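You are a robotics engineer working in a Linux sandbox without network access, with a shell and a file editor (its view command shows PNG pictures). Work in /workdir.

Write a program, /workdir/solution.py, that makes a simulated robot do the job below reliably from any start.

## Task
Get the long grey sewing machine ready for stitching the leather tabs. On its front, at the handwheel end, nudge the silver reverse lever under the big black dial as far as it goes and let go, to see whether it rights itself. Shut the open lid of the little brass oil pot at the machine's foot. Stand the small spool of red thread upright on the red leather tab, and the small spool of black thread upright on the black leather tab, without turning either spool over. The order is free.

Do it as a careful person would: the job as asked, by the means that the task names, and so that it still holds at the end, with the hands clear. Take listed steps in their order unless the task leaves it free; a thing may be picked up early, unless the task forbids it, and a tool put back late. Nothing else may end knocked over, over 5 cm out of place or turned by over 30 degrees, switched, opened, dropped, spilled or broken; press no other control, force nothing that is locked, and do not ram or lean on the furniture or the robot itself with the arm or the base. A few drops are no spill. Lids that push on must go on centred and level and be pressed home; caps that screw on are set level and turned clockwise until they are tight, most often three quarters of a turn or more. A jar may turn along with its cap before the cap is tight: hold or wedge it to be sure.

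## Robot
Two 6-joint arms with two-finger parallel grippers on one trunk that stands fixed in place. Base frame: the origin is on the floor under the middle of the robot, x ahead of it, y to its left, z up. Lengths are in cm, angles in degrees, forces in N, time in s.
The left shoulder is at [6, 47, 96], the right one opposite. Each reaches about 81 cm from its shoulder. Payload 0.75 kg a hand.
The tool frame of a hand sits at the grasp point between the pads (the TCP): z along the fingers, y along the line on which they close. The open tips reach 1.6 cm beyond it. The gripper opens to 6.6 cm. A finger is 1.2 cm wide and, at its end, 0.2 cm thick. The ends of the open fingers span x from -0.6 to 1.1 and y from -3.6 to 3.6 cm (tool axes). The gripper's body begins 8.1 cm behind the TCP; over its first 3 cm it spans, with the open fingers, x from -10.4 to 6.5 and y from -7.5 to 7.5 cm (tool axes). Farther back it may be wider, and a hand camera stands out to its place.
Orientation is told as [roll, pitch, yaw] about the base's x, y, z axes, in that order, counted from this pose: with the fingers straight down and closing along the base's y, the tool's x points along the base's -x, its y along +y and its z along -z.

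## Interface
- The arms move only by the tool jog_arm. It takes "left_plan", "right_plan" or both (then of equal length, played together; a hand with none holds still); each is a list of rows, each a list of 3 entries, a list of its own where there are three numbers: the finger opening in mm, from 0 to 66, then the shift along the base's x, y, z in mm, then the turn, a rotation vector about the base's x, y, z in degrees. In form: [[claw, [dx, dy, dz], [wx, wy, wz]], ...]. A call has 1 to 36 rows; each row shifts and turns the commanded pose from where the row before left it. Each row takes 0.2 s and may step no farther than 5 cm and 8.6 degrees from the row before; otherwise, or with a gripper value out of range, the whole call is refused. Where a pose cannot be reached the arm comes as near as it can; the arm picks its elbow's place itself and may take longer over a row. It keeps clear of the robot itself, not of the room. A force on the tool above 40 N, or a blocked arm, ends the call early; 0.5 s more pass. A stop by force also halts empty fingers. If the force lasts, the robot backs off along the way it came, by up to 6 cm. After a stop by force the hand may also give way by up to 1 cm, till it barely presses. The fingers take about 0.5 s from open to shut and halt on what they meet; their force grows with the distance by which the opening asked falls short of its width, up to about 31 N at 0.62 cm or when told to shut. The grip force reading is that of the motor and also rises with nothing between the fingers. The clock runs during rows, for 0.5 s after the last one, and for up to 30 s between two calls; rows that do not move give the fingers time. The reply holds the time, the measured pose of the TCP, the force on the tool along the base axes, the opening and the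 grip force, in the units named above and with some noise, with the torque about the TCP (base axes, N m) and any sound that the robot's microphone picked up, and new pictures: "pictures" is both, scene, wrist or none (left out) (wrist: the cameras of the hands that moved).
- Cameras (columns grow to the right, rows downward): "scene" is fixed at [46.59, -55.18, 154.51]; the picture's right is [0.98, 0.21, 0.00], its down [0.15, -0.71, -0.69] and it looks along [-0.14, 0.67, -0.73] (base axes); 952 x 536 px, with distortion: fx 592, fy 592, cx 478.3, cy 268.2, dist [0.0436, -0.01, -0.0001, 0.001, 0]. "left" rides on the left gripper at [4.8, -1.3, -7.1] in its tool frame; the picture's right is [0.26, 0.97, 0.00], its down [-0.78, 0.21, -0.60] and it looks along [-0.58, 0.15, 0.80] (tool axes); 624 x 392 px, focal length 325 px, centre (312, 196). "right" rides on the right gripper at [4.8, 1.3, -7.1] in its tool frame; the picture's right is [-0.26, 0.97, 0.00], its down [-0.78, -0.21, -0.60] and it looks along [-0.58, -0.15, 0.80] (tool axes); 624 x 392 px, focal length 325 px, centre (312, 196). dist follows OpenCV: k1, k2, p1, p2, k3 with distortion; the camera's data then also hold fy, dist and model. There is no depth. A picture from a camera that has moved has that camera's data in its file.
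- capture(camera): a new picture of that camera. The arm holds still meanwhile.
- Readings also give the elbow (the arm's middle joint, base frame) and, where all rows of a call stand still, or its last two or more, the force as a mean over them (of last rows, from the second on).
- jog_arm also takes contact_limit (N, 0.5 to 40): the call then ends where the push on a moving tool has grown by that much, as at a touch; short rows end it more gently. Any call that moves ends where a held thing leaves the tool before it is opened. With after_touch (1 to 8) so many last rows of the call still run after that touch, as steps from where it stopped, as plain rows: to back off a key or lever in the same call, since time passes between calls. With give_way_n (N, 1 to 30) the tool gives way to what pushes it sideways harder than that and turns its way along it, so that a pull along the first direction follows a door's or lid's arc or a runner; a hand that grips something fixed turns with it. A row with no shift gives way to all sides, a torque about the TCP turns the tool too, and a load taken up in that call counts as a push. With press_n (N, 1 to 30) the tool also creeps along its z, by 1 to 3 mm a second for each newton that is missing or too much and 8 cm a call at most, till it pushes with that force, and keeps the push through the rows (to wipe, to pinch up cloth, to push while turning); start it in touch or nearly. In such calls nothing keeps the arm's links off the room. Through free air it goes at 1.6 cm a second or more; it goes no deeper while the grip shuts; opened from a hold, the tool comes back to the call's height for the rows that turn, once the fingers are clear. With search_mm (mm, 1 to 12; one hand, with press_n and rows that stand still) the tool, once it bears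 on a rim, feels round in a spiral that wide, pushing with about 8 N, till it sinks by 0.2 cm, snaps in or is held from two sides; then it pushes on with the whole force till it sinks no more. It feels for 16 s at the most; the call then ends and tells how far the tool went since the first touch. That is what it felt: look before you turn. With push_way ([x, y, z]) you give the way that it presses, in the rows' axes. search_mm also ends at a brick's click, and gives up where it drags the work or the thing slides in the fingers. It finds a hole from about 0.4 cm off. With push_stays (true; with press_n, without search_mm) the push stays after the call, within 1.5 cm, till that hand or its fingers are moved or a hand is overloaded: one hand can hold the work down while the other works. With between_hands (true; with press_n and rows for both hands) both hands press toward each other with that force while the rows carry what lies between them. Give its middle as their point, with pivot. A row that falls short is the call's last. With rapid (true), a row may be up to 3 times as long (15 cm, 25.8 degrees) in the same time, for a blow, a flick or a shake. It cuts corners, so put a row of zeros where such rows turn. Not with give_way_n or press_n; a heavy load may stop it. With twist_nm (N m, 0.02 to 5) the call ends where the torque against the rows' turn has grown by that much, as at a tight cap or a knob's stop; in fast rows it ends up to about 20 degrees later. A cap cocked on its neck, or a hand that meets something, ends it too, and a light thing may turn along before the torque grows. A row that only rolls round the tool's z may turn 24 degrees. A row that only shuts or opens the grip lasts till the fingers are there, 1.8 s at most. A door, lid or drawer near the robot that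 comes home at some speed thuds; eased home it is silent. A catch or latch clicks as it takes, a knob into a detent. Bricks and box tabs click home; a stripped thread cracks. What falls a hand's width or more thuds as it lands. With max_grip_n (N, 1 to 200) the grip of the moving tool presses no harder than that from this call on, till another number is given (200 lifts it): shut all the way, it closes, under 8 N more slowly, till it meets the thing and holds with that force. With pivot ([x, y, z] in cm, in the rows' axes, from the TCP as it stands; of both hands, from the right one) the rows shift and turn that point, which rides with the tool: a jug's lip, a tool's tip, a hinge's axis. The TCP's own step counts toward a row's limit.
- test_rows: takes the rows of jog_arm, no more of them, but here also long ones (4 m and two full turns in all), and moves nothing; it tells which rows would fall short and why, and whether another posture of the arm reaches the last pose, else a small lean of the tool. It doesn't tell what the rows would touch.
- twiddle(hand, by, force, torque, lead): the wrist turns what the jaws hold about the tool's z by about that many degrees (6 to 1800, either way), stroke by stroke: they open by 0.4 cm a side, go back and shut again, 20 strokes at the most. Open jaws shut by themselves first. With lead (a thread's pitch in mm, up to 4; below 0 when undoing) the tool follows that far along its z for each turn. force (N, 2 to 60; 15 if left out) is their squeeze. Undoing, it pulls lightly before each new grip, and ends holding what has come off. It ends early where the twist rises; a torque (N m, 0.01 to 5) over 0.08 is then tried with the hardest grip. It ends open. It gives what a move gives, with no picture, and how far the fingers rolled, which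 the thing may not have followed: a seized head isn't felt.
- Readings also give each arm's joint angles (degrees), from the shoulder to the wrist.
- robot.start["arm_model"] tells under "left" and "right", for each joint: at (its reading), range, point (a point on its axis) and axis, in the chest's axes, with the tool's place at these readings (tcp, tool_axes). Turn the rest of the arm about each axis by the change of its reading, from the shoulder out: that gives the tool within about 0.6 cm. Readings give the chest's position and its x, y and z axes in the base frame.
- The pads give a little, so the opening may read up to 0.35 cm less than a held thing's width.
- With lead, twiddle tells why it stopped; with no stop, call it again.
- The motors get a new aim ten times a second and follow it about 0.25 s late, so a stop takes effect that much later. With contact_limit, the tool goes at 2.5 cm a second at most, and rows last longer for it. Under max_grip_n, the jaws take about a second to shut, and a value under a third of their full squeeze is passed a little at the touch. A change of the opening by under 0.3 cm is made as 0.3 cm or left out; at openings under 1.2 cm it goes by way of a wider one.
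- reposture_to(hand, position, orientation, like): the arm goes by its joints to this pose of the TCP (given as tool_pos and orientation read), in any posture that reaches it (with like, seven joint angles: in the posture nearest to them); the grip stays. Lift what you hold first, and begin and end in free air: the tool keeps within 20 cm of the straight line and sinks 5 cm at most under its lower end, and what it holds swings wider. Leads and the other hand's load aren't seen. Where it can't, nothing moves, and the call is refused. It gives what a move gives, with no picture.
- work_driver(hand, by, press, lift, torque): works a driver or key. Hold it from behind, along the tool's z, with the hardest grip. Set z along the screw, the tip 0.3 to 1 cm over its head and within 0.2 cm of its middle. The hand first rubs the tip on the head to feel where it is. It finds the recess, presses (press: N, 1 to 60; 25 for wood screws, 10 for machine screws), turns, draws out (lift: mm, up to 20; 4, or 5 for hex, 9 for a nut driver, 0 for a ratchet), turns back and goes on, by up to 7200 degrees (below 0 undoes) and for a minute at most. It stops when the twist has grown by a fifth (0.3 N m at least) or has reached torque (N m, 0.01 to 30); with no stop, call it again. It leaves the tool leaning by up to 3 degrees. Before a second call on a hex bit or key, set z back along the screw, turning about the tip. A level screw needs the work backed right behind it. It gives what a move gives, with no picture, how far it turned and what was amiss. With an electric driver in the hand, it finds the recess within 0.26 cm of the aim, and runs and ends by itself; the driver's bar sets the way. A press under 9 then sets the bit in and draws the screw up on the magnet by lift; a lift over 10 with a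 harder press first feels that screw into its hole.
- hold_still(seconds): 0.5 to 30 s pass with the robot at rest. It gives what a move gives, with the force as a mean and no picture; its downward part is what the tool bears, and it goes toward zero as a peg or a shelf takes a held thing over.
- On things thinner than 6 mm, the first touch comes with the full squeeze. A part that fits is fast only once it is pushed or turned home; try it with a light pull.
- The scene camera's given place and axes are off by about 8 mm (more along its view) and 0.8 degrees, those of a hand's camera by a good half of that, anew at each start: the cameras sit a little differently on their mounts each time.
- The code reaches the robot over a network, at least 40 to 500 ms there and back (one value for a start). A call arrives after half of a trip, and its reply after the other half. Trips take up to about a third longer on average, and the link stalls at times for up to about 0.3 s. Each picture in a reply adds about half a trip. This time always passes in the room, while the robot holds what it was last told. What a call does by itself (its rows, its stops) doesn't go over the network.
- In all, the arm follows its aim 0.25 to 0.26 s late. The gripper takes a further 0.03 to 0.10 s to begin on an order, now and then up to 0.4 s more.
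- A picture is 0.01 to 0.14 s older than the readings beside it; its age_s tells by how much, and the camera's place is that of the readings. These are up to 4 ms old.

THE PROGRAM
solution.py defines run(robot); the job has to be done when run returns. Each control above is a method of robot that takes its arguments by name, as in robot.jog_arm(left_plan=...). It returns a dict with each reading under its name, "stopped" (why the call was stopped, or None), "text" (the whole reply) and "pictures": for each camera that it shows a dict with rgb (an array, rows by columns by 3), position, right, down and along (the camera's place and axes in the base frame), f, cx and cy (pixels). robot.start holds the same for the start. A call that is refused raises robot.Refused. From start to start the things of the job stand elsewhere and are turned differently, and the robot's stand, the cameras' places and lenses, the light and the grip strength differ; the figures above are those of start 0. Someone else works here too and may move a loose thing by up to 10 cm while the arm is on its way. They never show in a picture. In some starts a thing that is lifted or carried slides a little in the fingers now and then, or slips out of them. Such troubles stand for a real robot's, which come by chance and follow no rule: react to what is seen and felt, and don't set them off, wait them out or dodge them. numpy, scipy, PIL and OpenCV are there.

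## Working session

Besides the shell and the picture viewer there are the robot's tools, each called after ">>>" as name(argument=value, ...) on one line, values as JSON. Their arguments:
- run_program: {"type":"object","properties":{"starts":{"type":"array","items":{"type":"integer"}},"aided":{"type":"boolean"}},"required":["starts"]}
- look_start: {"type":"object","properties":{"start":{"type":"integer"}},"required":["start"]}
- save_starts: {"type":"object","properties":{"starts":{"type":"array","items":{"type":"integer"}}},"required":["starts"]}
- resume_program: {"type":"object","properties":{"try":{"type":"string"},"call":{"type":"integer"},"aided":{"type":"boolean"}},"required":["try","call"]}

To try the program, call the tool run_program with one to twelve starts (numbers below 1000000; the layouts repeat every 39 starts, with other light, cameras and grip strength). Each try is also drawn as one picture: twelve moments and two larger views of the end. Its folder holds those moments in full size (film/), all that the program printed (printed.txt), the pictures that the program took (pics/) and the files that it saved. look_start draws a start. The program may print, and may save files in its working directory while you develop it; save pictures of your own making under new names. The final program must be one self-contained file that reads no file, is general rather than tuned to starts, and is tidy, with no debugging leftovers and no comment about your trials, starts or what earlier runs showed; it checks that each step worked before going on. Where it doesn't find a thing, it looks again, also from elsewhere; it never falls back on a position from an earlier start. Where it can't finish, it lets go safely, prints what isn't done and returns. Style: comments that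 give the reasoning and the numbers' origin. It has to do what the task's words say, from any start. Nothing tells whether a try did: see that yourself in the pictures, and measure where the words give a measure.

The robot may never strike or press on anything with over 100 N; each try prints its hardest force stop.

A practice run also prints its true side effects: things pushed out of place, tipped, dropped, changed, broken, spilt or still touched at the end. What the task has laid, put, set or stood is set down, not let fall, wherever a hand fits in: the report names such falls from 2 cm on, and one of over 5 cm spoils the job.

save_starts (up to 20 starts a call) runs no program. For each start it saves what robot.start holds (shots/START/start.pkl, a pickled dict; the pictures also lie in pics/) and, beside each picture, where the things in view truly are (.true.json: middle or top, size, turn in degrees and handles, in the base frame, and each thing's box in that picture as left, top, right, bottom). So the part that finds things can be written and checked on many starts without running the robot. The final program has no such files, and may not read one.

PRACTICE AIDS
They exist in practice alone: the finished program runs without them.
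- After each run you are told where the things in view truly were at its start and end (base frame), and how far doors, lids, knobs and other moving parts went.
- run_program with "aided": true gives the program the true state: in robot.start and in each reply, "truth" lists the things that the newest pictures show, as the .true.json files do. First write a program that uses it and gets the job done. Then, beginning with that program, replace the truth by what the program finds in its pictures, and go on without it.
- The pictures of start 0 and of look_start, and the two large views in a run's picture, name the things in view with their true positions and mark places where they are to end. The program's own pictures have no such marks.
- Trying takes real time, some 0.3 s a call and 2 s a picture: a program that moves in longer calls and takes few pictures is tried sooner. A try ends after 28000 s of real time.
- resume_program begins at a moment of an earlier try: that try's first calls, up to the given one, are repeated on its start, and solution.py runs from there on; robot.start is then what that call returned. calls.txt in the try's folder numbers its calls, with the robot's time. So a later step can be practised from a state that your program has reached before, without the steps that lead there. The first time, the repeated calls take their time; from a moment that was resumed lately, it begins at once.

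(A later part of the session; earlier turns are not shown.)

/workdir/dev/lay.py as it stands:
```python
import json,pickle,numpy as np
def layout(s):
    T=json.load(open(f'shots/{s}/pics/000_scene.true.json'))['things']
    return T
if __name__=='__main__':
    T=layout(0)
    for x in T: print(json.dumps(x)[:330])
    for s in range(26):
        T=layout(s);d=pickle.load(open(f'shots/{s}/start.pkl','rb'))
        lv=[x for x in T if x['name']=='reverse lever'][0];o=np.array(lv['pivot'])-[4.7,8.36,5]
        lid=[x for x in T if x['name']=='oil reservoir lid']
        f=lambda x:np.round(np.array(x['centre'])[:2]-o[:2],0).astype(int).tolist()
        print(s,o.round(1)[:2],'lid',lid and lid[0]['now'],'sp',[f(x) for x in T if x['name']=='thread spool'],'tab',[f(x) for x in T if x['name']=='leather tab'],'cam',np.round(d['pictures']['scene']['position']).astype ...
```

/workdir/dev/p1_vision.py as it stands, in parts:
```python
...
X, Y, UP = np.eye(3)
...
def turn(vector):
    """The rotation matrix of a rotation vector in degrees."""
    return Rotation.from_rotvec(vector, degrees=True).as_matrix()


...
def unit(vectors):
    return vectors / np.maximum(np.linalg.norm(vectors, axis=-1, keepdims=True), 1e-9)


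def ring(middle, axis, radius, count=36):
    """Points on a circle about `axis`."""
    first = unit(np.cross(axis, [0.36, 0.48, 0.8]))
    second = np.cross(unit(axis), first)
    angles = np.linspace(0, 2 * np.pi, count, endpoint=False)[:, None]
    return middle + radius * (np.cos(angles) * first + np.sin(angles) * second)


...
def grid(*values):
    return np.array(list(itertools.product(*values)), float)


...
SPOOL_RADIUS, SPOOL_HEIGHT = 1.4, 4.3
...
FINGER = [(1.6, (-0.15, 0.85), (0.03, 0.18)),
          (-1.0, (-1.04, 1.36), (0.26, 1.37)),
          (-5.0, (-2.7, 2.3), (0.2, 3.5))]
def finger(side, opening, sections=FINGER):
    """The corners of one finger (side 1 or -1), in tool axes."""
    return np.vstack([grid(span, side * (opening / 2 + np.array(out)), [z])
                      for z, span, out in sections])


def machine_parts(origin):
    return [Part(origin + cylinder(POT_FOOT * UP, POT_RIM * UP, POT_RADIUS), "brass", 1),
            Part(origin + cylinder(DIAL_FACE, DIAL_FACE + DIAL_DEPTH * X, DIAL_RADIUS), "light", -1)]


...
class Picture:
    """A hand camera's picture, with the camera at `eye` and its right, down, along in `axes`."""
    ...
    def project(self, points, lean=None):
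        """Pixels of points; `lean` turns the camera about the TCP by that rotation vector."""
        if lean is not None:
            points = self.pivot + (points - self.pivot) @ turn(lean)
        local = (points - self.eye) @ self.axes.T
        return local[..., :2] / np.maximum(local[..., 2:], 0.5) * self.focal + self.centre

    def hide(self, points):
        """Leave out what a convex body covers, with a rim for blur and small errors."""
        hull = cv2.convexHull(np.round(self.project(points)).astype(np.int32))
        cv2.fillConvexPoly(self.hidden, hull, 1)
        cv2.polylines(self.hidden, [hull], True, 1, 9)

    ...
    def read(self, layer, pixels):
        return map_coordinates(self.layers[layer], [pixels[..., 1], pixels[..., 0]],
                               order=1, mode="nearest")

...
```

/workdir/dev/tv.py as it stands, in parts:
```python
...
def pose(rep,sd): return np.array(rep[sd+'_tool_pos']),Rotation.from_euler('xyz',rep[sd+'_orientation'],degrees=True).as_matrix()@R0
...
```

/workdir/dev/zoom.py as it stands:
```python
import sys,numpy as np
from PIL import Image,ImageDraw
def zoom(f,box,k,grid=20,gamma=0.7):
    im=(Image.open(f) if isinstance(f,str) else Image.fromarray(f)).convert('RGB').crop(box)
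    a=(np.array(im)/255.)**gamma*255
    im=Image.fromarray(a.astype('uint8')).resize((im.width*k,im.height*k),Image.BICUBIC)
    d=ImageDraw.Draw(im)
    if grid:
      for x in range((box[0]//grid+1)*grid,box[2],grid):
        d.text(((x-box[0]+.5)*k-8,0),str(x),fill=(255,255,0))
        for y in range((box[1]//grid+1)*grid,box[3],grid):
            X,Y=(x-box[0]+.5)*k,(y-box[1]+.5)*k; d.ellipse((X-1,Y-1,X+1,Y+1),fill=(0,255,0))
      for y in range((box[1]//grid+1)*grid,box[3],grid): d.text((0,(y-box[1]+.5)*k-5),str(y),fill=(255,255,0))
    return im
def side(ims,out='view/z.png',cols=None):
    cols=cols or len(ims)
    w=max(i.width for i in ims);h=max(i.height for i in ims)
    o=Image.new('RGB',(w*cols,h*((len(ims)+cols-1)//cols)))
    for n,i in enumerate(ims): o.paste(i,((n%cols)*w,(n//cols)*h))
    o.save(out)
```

View /workdir/view/z.png

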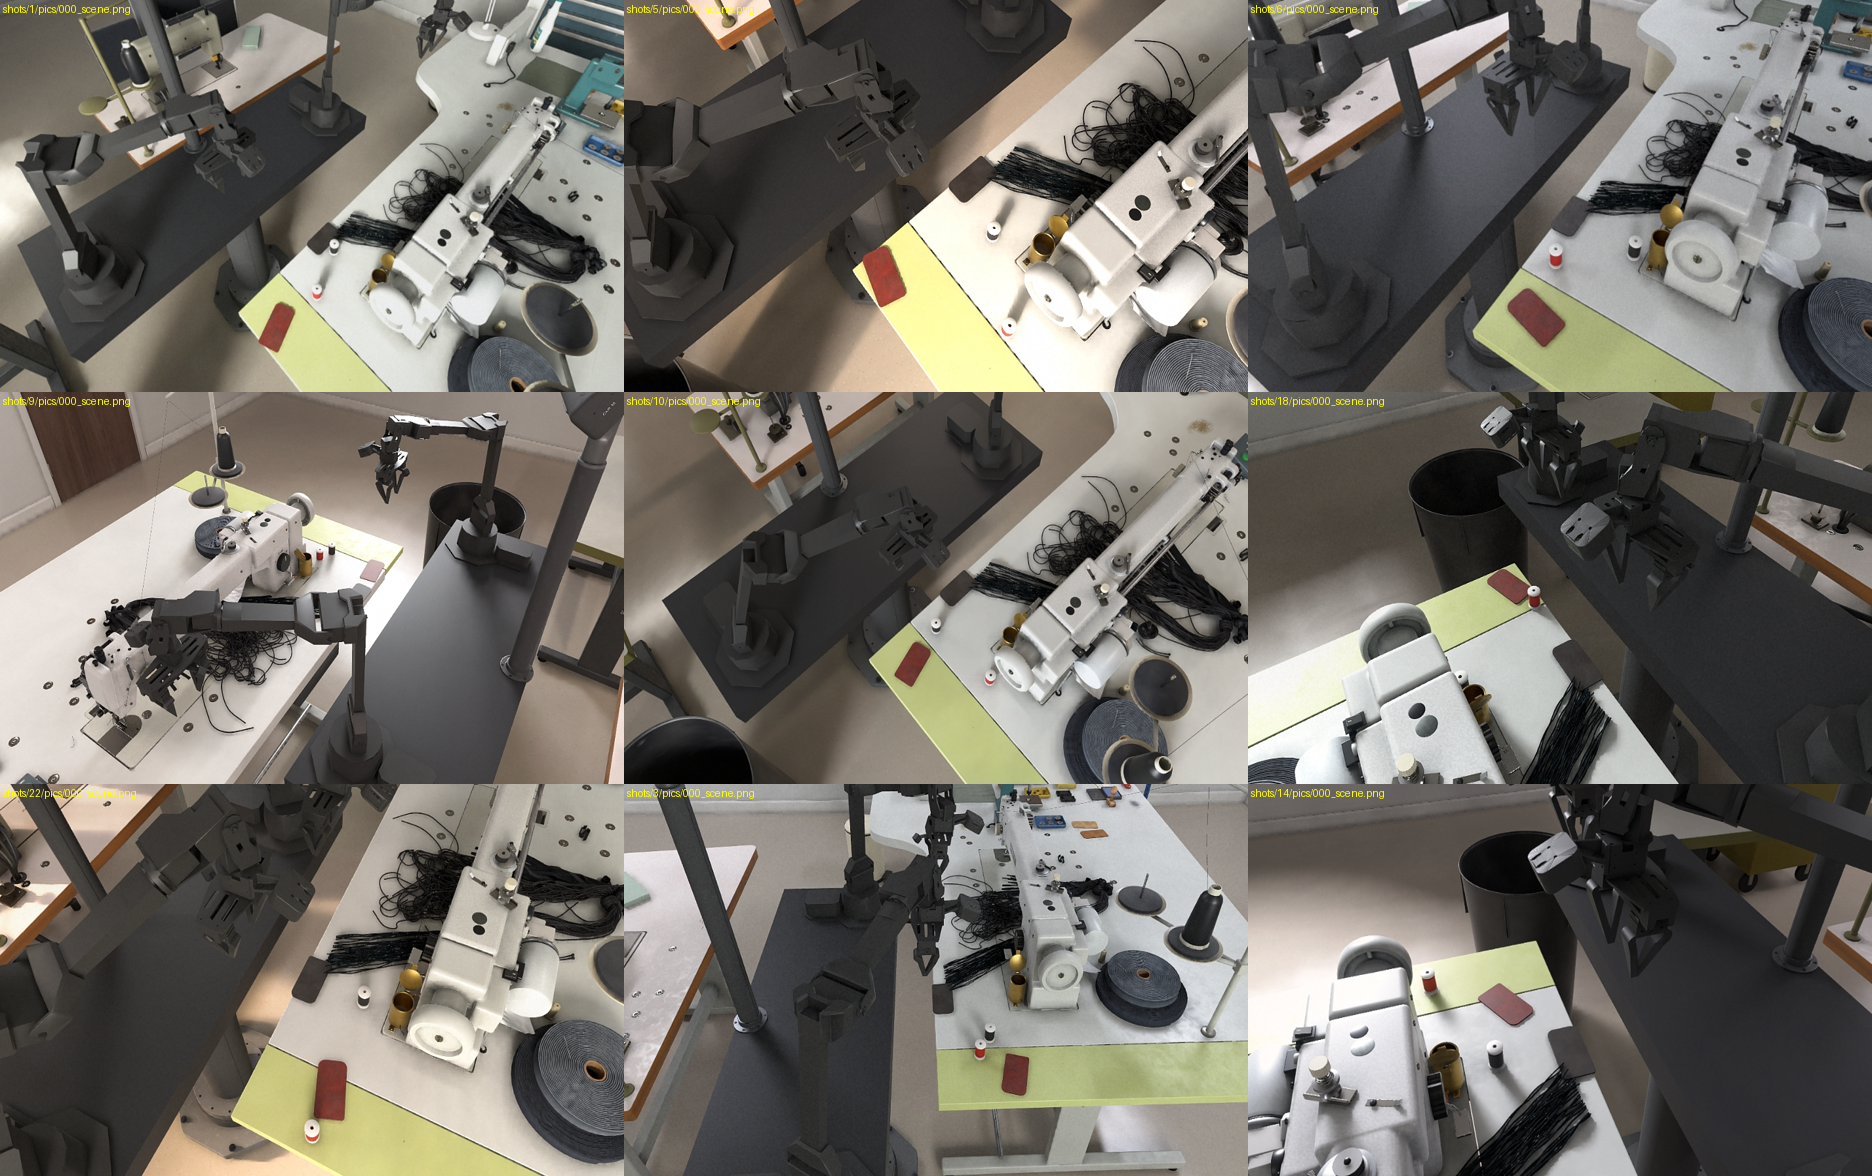

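```bash
cd /workdir; cat > dev/p2_room.py <<'E'


# ---------------------------------------------------------------------------------------------
# Room for the hand: the arms keep clear of the robot only, so the rest is reckoned here
# ---------------------------------------------------------------------------------------------

FINGERS_DOWN = np.diag([-1.0, 1.0, -1.0])
TIPS = np.array([0.35, 0.0, 1.6])   # the middle of the shut fingertips, in tool axes
HAND_LENGTH = 20.0                  # from the wrist to the TCP, by the arm's model
WRIST_REACH = 58.0                  # upper arm and forearm make 60.6; a straight elbow is weak

# A box between two corners, or, with an axis (0, 1 or 2), the cylinder that fills that box.
Solid = namedtuple("Solid", "low high axis")

MACHINE_SOLIDS = [Solid((2.6, -4.9, 0), (16.2, 17, 8.2), None),       # foot
                  Solid((2.6, -2.9, 0), (16.2, 90, 22.5), None),      # pillar and arm
                  Solid((2.4, -9.6, 10.9), (13.4, -2.9, 21.9), 1),    # handwheel
                  Solid((0.6, 8.1, 7.8), (2.6, 13.6, 13.2), 0)]       # dial
POT_SOLID = Solid((-2.3, -2.3, 0), (2.3, 2.3, 7.0), 2)
OPEN_LID_SOLID = Solid((-2.3, 2.3, 6), (2.3, 4.8, 12.4), None)
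LEVER_SOLID = Solid((-2.1, 8, 4.6), (2.6, 13.8, 5.5), None)
SPOOL_SOLID = Solid((-SPOOL_RADIUS, -SPOOL_RADIUS, 0), (SPOOL_RADIUS, SPOOL_RADIUS, SPOOL_HEIGHT), 2)

# The hand behind its fingers, in tool axes: rails, camera, motor and wrist.
HAND_BOXES = [((-3.8, -7.5, -11.5), (2.5, 7.5, -8.1)), ((2.5, -2.8, -9.5), (6.5, 2.8, -6.0)),
              ((-11.0, -2.8, -14.5), (-3.8, 2.8, -8.5)), ((-4.0, -4.0, -23.0), (4.0, 4.0, -11.5))]


def pointing(yaw, tilt):
    """Tool axes with the fingers tilted from straight down toward `yaw`, closing level."""
    return turn(yaw * UP) @ turn(-tilt * Y) @ FINGERS_DOWN


def placed(solids, origin):
    return [Solid(origin + solid.low, origin + solid.high, solid.axis) for solid in solids]


def hand_points(opening):
    """Points over the hand's surface, in tool axes, close enough that no spool fits between."""
    points = []
    for low, high in HAND_BOXES:
        box = grid(*[np.linspace(a, b, int((b - a) / 1.8) + 2) for a, b in zip(low, high)])
        points.append(box[((box == low) | (box == high)).any(axis=1)])
    for side in (1, -1):
        corners = finger(side, opening, FINGER + [(-8.1, *FINGER[-1][1:])]).reshape(-1, 4, 3)
        edges = np.linspace(corners[:-1], corners[1:], 4).reshape(-1, 4, 3)
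        points += [edges.reshape(-1, 3), (edges + edges[:, [1, 3, 0, 2]]).reshape(-1, 3) / 2]
    return np.vstack(points)


def clearance(points, solids):
    """The least distance from any of the points to any of the solids; below 0 inside one."""
    least = np.inf
    for low, high, axis in solids:
        offset, half = points - (low + high) / 2, (high - low) / 2
        outside = np.abs(offset) - half
        if axis is not None:
            radial = np.linalg.norm(np.delete(offset, axis, -1), axis=-1) - half[axis - 1]
            outside = np.stack([outside[..., axis], radial], axis=-1)
        distance = np.linalg.norm(outside.clip(0), axis=-1) + outside.max(axis=-1).clip(None, 0)
        least = min(least, distance.min())
    return least


Stance = namedtuple("Stance", "merit room yaw tilt")


def best_stance(shoulder, stops, points, solids, tilt):
    """The best yaw for a hand so tilted, whose TCP has to pass through `stops(yaw, tilt)`.

    Room counts up to 3 cm, well over what the looks leave in doubt. Beyond that, the hand had
    best point away from its shoulder, where the wrist needs the least turning.
    """
    best = Stance(-np.inf, -np.inf, 0.0, tilt)
    outward = stops(0.0, tilt)[0] - shoulder
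    straight = np.degrees(np.arctan2(outward[1], outward[0]))
    for aside in sorted(range(-70, 71, 10), key=abs):
        axes, path = pointing(straight + aside, tilt), stops(straight + aside, tilt)
        stretch = np.linalg.norm(path - HAND_LENGTH * axes[:, 2] - shoulder, axis=1).max() - WRIST_REACH
        cost = 0.015 * abs(aside) + max(stretch + 2, 0) / 4
        if stretch > 1.5 or 3.0 - cost <= best.merit:
            continue
        room = clearance(path[:, None] + points @ axes.T, solids)
        best = max(best, Stance(min(room, 3.0) - cost, room, straight + aside, tilt))
    return best
E
cat > dev/tp.py <<'E'
import sys,time
sys.path.insert(0,'dev')
exec(open('dev/p1_vision.py').read()+open('dev/p2_room.py').read())
from lay import layout
SH={'left':np.array([6,47,96.]),'right':np.array([6,-47,96.])}
def appr(foot):
    return lambda yaw,tilt: np.vstack([foot+3*UP-np.outer([0,2.5,5.5,11],pointing(yaw,tilt+15)[:,2]),foot+6*UP])
def wristpitch(sh,tcp,ax):
    w=tcp-20*ax[:,2]-sh;d=np.linalg.norm(w);a=np.arccos(min(1,d/60.6));e=np.arcsin(w[2]/d)-a
    f=np.r_[np.cos(e)*unit(w[:2]),np.sin(e)]
    return np.degrees(np.arccos(f@ax[:,2]))*np.sign(f[2]-ax[2,2])
print(len(hand_points(6.6)))
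for s in range(26):
    T=layout(s);o=np.array([x for x in T if x['name']=='reverse lever'][0]['pivot'])-[4.7,8.36,5]
    sp=[np.r_[x['centre'][:2],82] for x in T if x['name']=='thread spool'];tb=[np.r_[x['centre'][:2],82.3] for x in T if x['name']=='leather tab']
    t0=time.time();line=f'{s:2d}'
    for i in(0,1):
        sol=placed(MACHINE_SOLIDS+[POT_SOLID,LEVER_SOLID],o)+placed([SPOOL_SOLID],sp[1-i])
        res=[]
        for sd in SH:
          for op in (6.6,):
            for tilt in range(10,51,5):
                a=best_stance(SH[sd],appr(sp[i]),hand_points(op),sol,tilt);b=best_stance(SH[sd],appr(tb[i]),hand_points(op),sol,tilt)
                res.append((min(a.merit,b.merit)-.02*abs(tilt-20)-(sd=='left')*.7,sd,op,a,b))
        m,sd,op,a,b=max(res)
        line+=f" | {sd[0]} m{m:5.1f} t{a.tilt} pick y{a.yaw:4.0f} r{a.room:4.1f} wp{wristpitch(SH[sd],sp[i]+3*UP,pointing(a.yaw,a.tilt)):4.0f} put y{b.yaw:4.0f} r{b.room:4.1f} wp{wristpitch(SH[sd],tb[i]+3*UP,pointing(b.yaw,b.tilt)):4.0f}"
    print(line,round(time.time()-t0,1))
E
python3 dev/tp.py
```

```text
678
 0 | r m  3.0 t20 pick y  50 r 9.5 wp  38 put y  36 r10.7 wp  36 | r m  1.3 t50 pick y  53 r 2.1 wp  12 put y  64 r 5.1 wp   0 0.4
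 1 | r m  3.0 t20 pick y  41 r 6.2 wp  53 put y  31 r15.4 wp  39 | r m  2.6 t35 pick y  52 r 4.8 wp  38 put y  56 r 8.4 wp  34 0.2
 2 | r m  3.0 t20 pick y  26 r 3.4 wp  45 put y  43 r12.5 wp  31 | r m  2.7 t20 pick y  26 r 2.9 wp  50 put y  60 r13.0 wp  56 0.3
 3 | r m  3.0 t20 pick y  45 r 4.1 wp  36 put y  34 r 5.5 wp  39 | r m  2.6 t15 pick y  56 r 2.9 wp  51 put y  64 r12.5 wp  60 0.6
 4 | r m  3.0 t20 pick y  39 r 7.0 wp  40 put y  58 r 8.0 wp  38 | r m  2.8 t30 pick y  49 r 4.0 wp  34 put y  66 r13.2 wp  42 0.3
 5 | r m  2.2 t50 pick y  49 r 3.1 wp  18 put y  47 r21.1 wp -19 | r m  2.7 t35 pick y  55 r 6.0 wp  35 put y  66 r13.5 wp  33 0.3
 6 | r m  3.0 t20 pick y  47 r13.0 wp  30 put y  32 r15.2 wp  26 | r m  1.9 t40 pick y  25 r 2.6 wp  26 put y  59 r 3.2 wp   6 0.6
 7 | r m  3.0 t20 pick y  26 r 3.4 wp  44 put y  34 r 6.4 wp  26 | r m  3.0 t20 pick y  43 r 9.0 wp  32 put y  59 r13.1 wp  38 0.2
 8 | r m  3.0 t20 pick y  40 r 3.1 wp  40 put y  40 r14.7 wp  28 | r m  1.3 t25 pick y  54 r 1.6 wp  40 put y  62 r12.0 wp  36 0.6
 9 | r m -0.5 t50 pick y  47 r 0.2 wp -10 put y  48 r12.3 wp -20 | r m  2.3 t40 pick y  54 r 3.3 wp  21 put y  59 r14.4 wp   6 0.7
10 | r m -0.6 t50 pick y  70 r 0.5 wp  35 put y  43 r 6.3 wp -17 | r m  3.0 t20 pick y  54 r12.8 wp  38 put y  64 r12.8 wp  51 0.4
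11 | r m  0.3 t35 pick y  52 r 0.9 wp  39 put y  49 r 6.4 wp  20 | r m  2.6 t35 pick y  49 r 3.2 wp  30 put y  62 r13.8 wp  37 0.4
12 | r m  2.6 t35 pick y  42 r 3.1 wp  37 put y  35 r13.9 wp  12 | r m  2.8 t30 pick y  40 r 3.3 wp  42 put y  56 r14.0 wp  43 0.2
13 | r m  3.0 t20 pick y  41 r13.6 wp  27 put y  54 r 6.6 wp  34 | r m  3.0 t20 pick y  50 r 6.5 wp  44 put y  64 r12.8 wp  51 0.2
14 | r m  3.0 t20 pick y  32 r 7.0 wp  46 put y  49 r 8.3 wp  40 | r m  2.7 t30 pick y  53 r 3.0 wp  44 put y  64 r13.3 wp  34 0.3
15 | r m  2.8 t30 pick y  39 r 3.5 wp  30 put y  41 r 5.1 wp  20 | r m  3.0 t20 pick y  51 r 5.2 wp  42 put y  64 r12.8 wp  51 0.3
16 | r m  3.0 t20 pick y  32 r10.4 wp  39 put y  43 r 9.4 wp  31 | r m  3.0 t20 pick y  57 r12.8 wp  41 put y  64 r12.8 wp  51 0.2
17 | r m  3.0 t20 pick y  34 r 6.7 wp  39 put y  38 r13.7 wp  30 | r m  2.6 t35 pick y  34 r 3.2 wp  26 put y  64 r13.6 wp  25 0.3
18 | r m  3.0 t20 pick y  55 r17.7 wp  31 put y  45 r19.3 wp  28 | r m -0.6 t50 pick y  35 r 0.2 wp  15 put y  64 r 3.6 wp   0 0.4
19 | r m  3.0 t20 pick y  57 r 6.6 wp  36 put y  48 r12.7 wp  31 | l m  2.3 t20 pick y -56 r 3.8 wp  41 put y -53 r13.4 wp  31 0.6
20 | r m  2.0 t45 pick y  61 r 3.4 wp  30 put y  44 r 3.4 wp -13 | r m  3.0 t20 pick y  29 r13.1 wp  27 put y  59 r13.1 wp  38 0.4
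21 | r m  2.9 t20 pick y  47 r 3.4 wp  31 put y  44 r 6.9 wp  28 | r m  2.4 t10 pick y  63 r 3.0 wp  51 put y  64 r12.2 wp  70 0.5
22 | r m  3.0 t20 pick y  33 r13.6 wp  33 put y  41 r 6.8 wp  40 | r m  2.6 t35 pick y  44 r 3.2 wp  38 put y  64 r13.6 wp  25 0.3
23 | r m  3.0 t20 pick y  26 r13.0 wp  28 put y  44 r10.9 wp  29 | r m  3.0 t20 pick y  44 r 3.5 wp  42 put y  59 r13.1 wp  38 0.3
24 | r m  3.0 t20 pick y  32 r14.9 wp  26 put y  52 r11.3 wp  33 | r m  2.6 t40 pick y  37 r 3.0 wp  13 put y  62 r14.1 wp  11 0.4
25 | r m  3.0 t20 pick y  26 r 5.2 wp  47 put y  46 r 4.0 wp  43 | r m  2.7 t35 pick y  37 r 3.7 wp  24 put y  58 r14.2 wp  23 0.3
```

```bash
cd /workdir; cat > dev/blk.py <<'E'
import sys,pickle,json
sys.path.insert(0,'dev')
exec(open('dev/p1_vision.py').read()+open('dev/p2_room.py').read())
from zoom import *
from tv import pose
def proj(c,P):
    l=(P-c['position'])@np.array([c['right'],c['down'],c['along']]).T
    x=l[:,:2]/l[:,2:];r2=(x**2).sum(1,keepdims=True);d=c.get('dist',[0]*5)
    return x*(1+d[0]*r2+d[1]*r2**2)*[c['f'],c.get('fy',c['f'])]+[c['cx'],c['cy']]
ims=[]
for s in range(26):
    d=pickle.load(open(f'shots/{s}/start.pkl','rb'));c=d['pictures']['scene']
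    for sd in('left','right'):
        p,R=pose(d,sd);v=R.T@(c['position']-p-R@[0,0,-10]);dist=np.linalg.norm(v)
        uv=proj(c,p+np.array([[-3,0,-9]])@R.T)[0]
        if 60<uv[0]<890 and 40<uv[1]<490 and abs(v[1])/dist>.7:
            h=int(c['f']/dist*15);box=(int(uv[0]-h),int(uv[1]-h),int(uv[0]+h),int(uv[1]+h))
            k=600/(2*h);im=Image.fromarray(((c['rgb']/255.)**.55*255).astype('u1')).crop(box).resize((600,600),Image.BICUBIC);dr=ImageDraw.Draw(im)
            for lo,hi in HAND_BOXES[:3]:
                G=grid(*zip(lo,hi));q=(proj(c,p+G@R.T)-box[:2])*k
                for i in range(8):
                    for j in range(i):
                        if (G[i]!=G[j]).sum()==1: dr.line([*q[i],*q[j]],fill=(0,255,0))
            q=(proj(c,p+np.array([[.35,3.3,1.6],[.35,-3.3,1.6]])@R.T)-box[:2])*k
            for a in q: dr.ellipse([*(a-3),*(a+3)],fill=(255,0,0))
            dr.text((3,3),f'{s} {sd} {v.round()}',fill=(255,255,0));ims.append((dist,im))
ims.sort(key=lambda a:a[0]);print(len(ims))
side([i for _,i in ims[:6]],cols=3)
E
python3 dev/blk.py
```

```text
22
```

View /workdir/view/z.png

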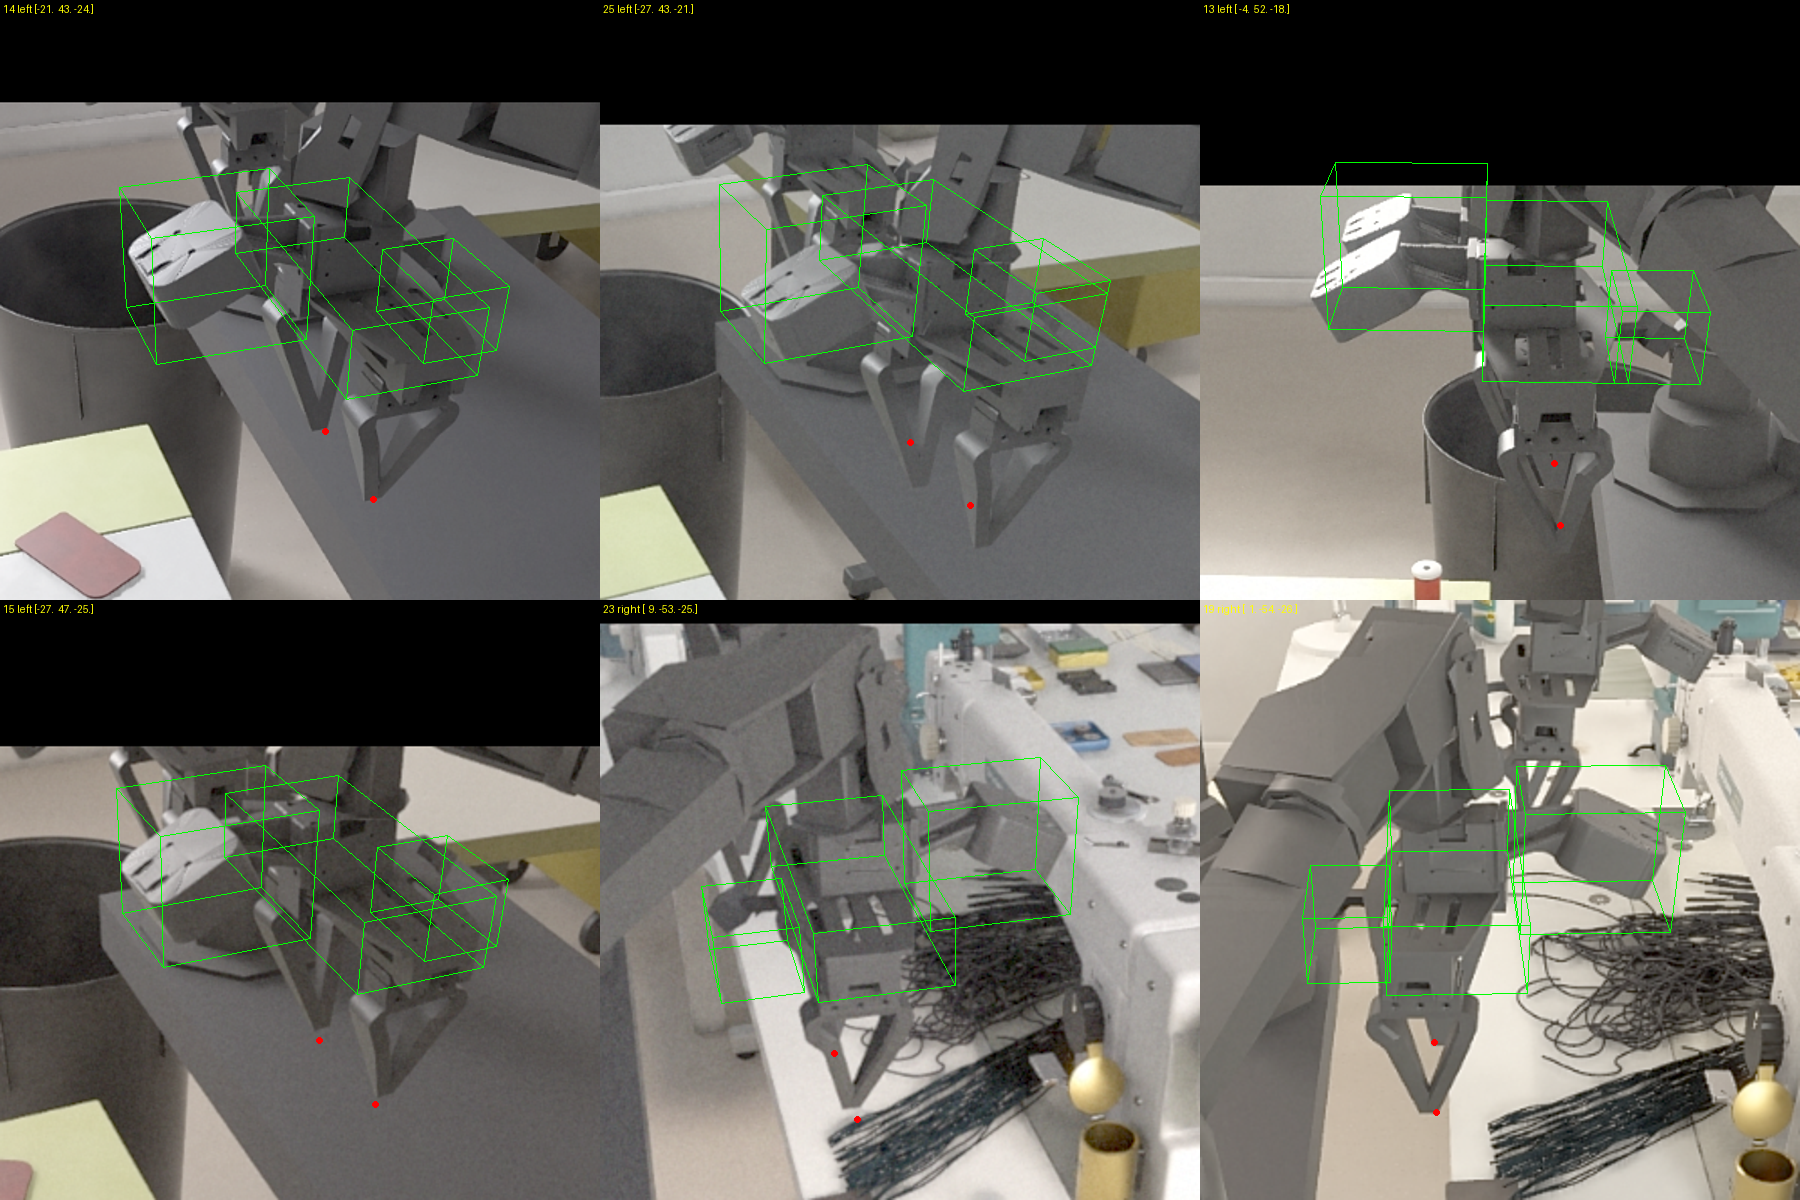

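```bash
cd /workdir; cat > dev/whl.py <<'E'
import sys,pickle,json
sys.path.insert(0,'dev')
exec(open('dev/p1_vision.py').read()+open('dev/p2_room.py').read())
from zoom import *
from lay import layout
def proj(c,P):
    l=(P-c['position'])@np.array([c['right'],c['down'],c['along']]).T
    x=l[:,:2]/l[:,2:];r2=(x**2).sum(1,keepdims=True);d=c.get('dist',[0]*5)
    return x*(1+d[0]*r2+d[1]*r2**2)*[c['f'],c.get('fy',c['f'])]+[c['cx'],c['cy']]
ims=[]
for s in (0,5,6,10,22,3):
    d=pickle.load(open(f'shots/{s}/start.pkl','rb'));c=dict(d['pictures']['scene'])
    T=layout(s);o=np.array([x for x in T if x['name']=='reverse lever'][0]['pivot'])-[4.7,8.36,5]
    hw=[x for x in T if x['name']=='handwheel'][0]
    print(s,np.array(hw['centre'])-o,np.array(hw['handles'][0])-o,hw['box'])
    uv=proj(c,o+np.array([[6,-5,11]]))[0];dist=np.linalg.norm(o+[6,-5,11]-c['position'])
    h=int(c['f']/dist*15);box=(int(uv[0]-h),int(uv[1]-h),int(uv[0]+h),int(uv[1]+h))
    k=600/(2*h);im=Image.fromarray(((c['rgb']/255.)**1.5*255).astype('u1')).crop(box).resize((600,600),Image.BICUBIC);dr=ImageDraw.Draw(im)
    W=np.vstack([ring(o+[7.9,y,16.4],Y,5.5) for y in(-9.6,-6.1)]);q=proj(c,W);b=np.array(hw['box']);sh=(b[:2]+b[2:])/2-(q.min(0)+q.max(0))/2
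    print('  size',b[2:]-b[:2],(q.max(0)-q.min(0)).round())
    for y in(-9.6,-6.1):
        q=(proj(c,ring(o+[7.9,y,16.4],Y,5.5))+sh-box[:2])*k;dr.polygon([tuple(a) for a in q],outline=(0,255,0) if y<-9 else (255,0,0))
    ims.append(im)
side(ims,cols=3)
E
python3 dev/whl.py
```

```text
0 [ 7.9  -7.84 16.4 ] [ 7.9  -9.14 16.4 ] [643, 252, 737, 341]
  size [94 89] [95. 80.]
5 [ 7.9  -7.84 16.4 ] [ 7.9  -9.14 16.4 ] [611, 345, 714, 447]
  size [103 102] [97. 98.]
6 [ 7.9  -7.84 16.4 ] [ 7.9  -9.14 16.4 ] [636, 289, 746, 393]
  size [110 104] [114. 100.]
10 [ 7.9  -7.84 16.4 ] [ 7.9  -9.14 16.4 ] [565, 338, 637, 410]
  size [72 72] [66. 68.]
22 [ 7.9  -7.84 16.4 ] [ 7.9  -9.14 16.4 ] [622, 279, 726, 378]
  size [104  99] [106.  82.]
3 [ 7.9  -7.84 16.4 ] [ 7.9  -9.14 16.4 ] [631, 219, 700, 286]
  size [69 67] [71. 64.]
```

View /workdir/view/z.png

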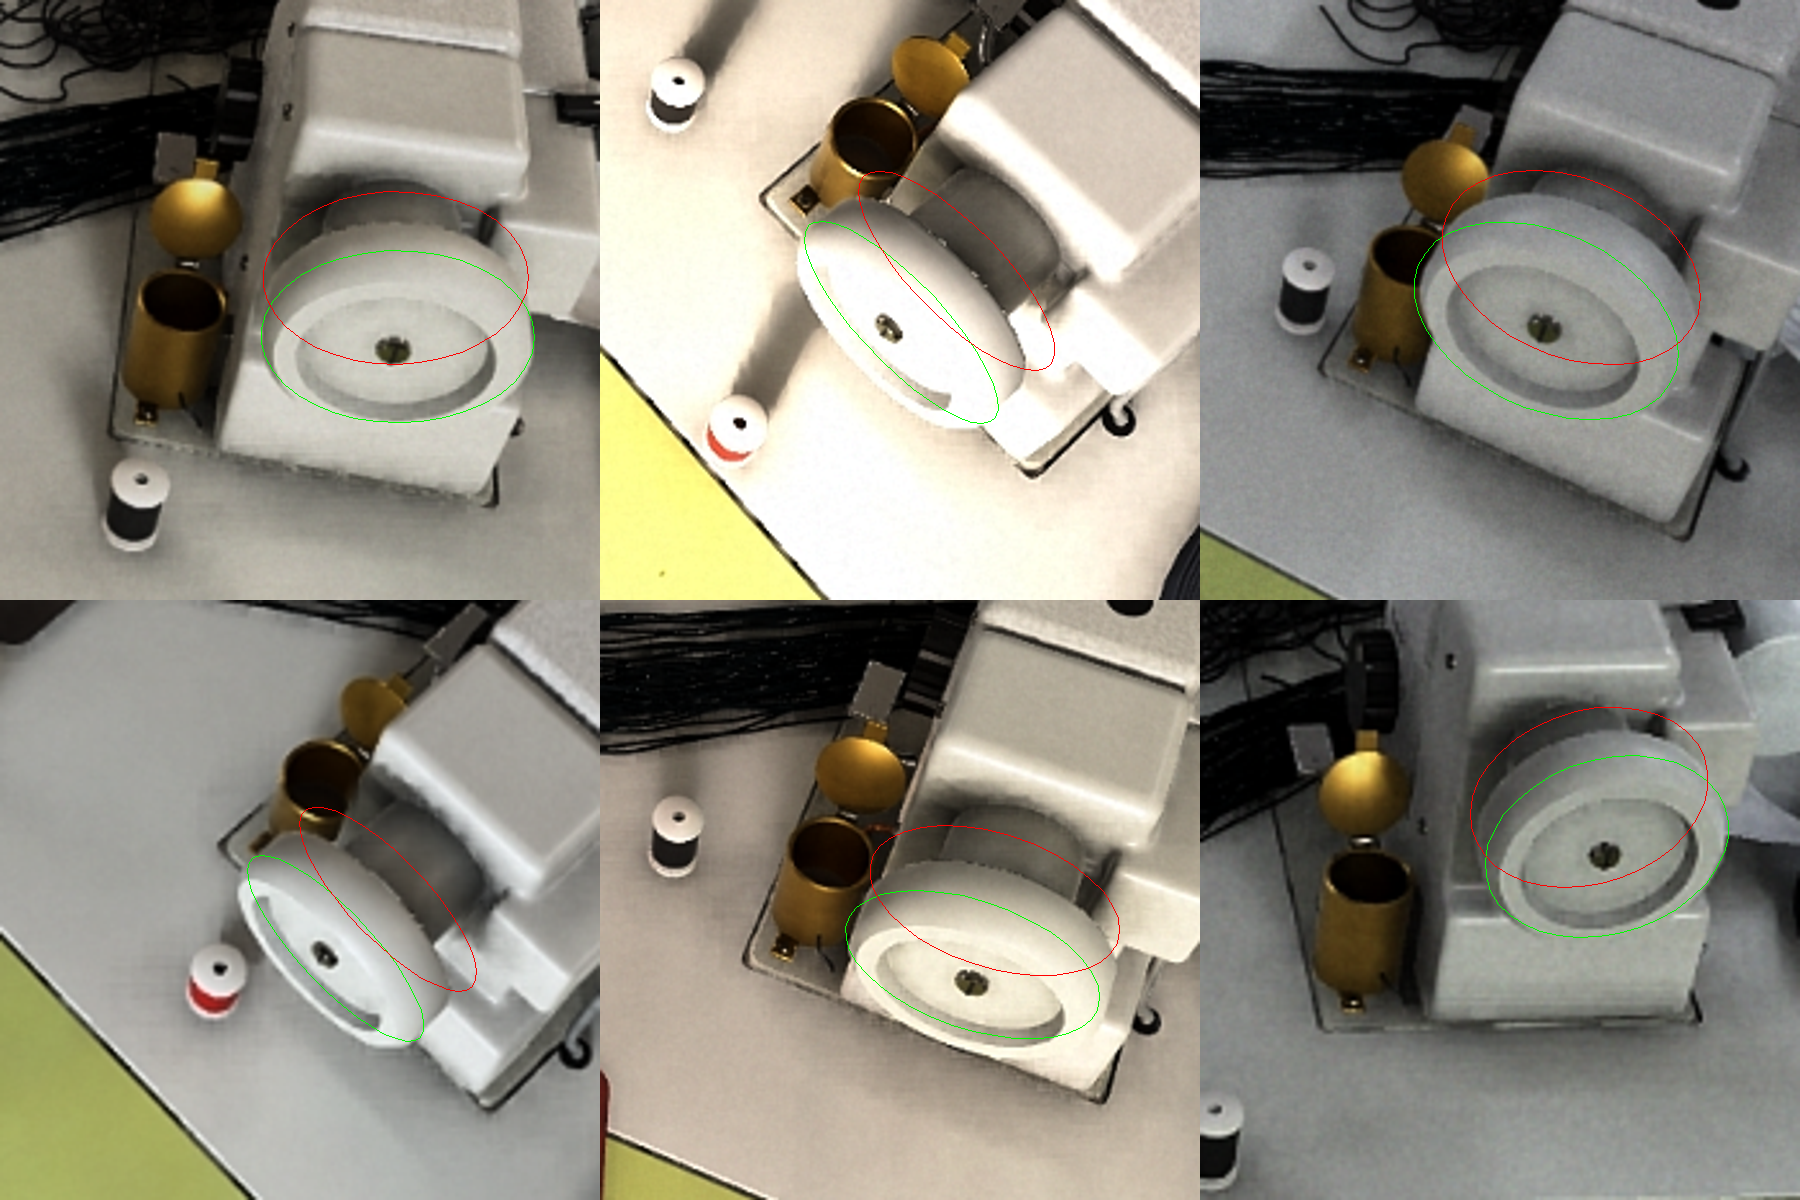

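```bash
cd /workdir; cat > dev/whl2.py <<'E'
import sys,pickle,json
sys.path.insert(0,'dev')
exec(open('dev/p1_vision.py').read()+open('dev/p2_room.py').read())
from zoom import *
from tv import pose,draw
LOG,PICS=pickle.load(open('runs/005_start0/log.pkl','rb'))
print(len(PICS))
def mk(e):
    sd,rep,sh,lean=e;c=rep['pictures'][sd];p,R=pose(rep,sd);A=R@lean
    pic=Picture(c,p+A@(R.T@(c['position']-p)+sh),np.array([c['right'],c['down'],c['along']])@R@A.T,p)
    for s in(1,-1): pic.hide(p+finger(s,rep[sd+'_gripper_width'])@A.T)
    return pic,c['rgb'].copy()
o=np.array([53.3,6.64,82])+[-.09,-.72,.35]
ims=[]
for e in PICS:
    pic,im=mk(e)
    q=pic.project(o+np.array([7.9,-9,16.4]))
    if not(20<q[0]<600 and 0<q[1]<370): continue
    im=cv2.resize(im,None,fx=1.5,fy=1.5);f=lambda P:((pic.project(P)+.5)*1.5*16).astype('i4')
    for y,r,col in((-10.6,4.9,(0,255,0)),(-9.14,5.45,(255,255,0)),(-7.7,4.9,(255,0,0)),(-2.9,3,(0,0,255))):
        cv2.polylines(im,[f(ring(o+[7.9,y,16.4],Y,r))],True,col,1,cv2.LINE_AA,4)
    for p in machine_parts(o): cv2.polylines(im,[cv2.convexHull(f(p.points))],True,(0,255,255),1,cv2.LINE_AA,4)
    ims.append(Image.fromarray(im))
print(len(ims));side(ims[1:5],cols=2)
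E
python3 dev/whl2.py
```

```text
18
10
```

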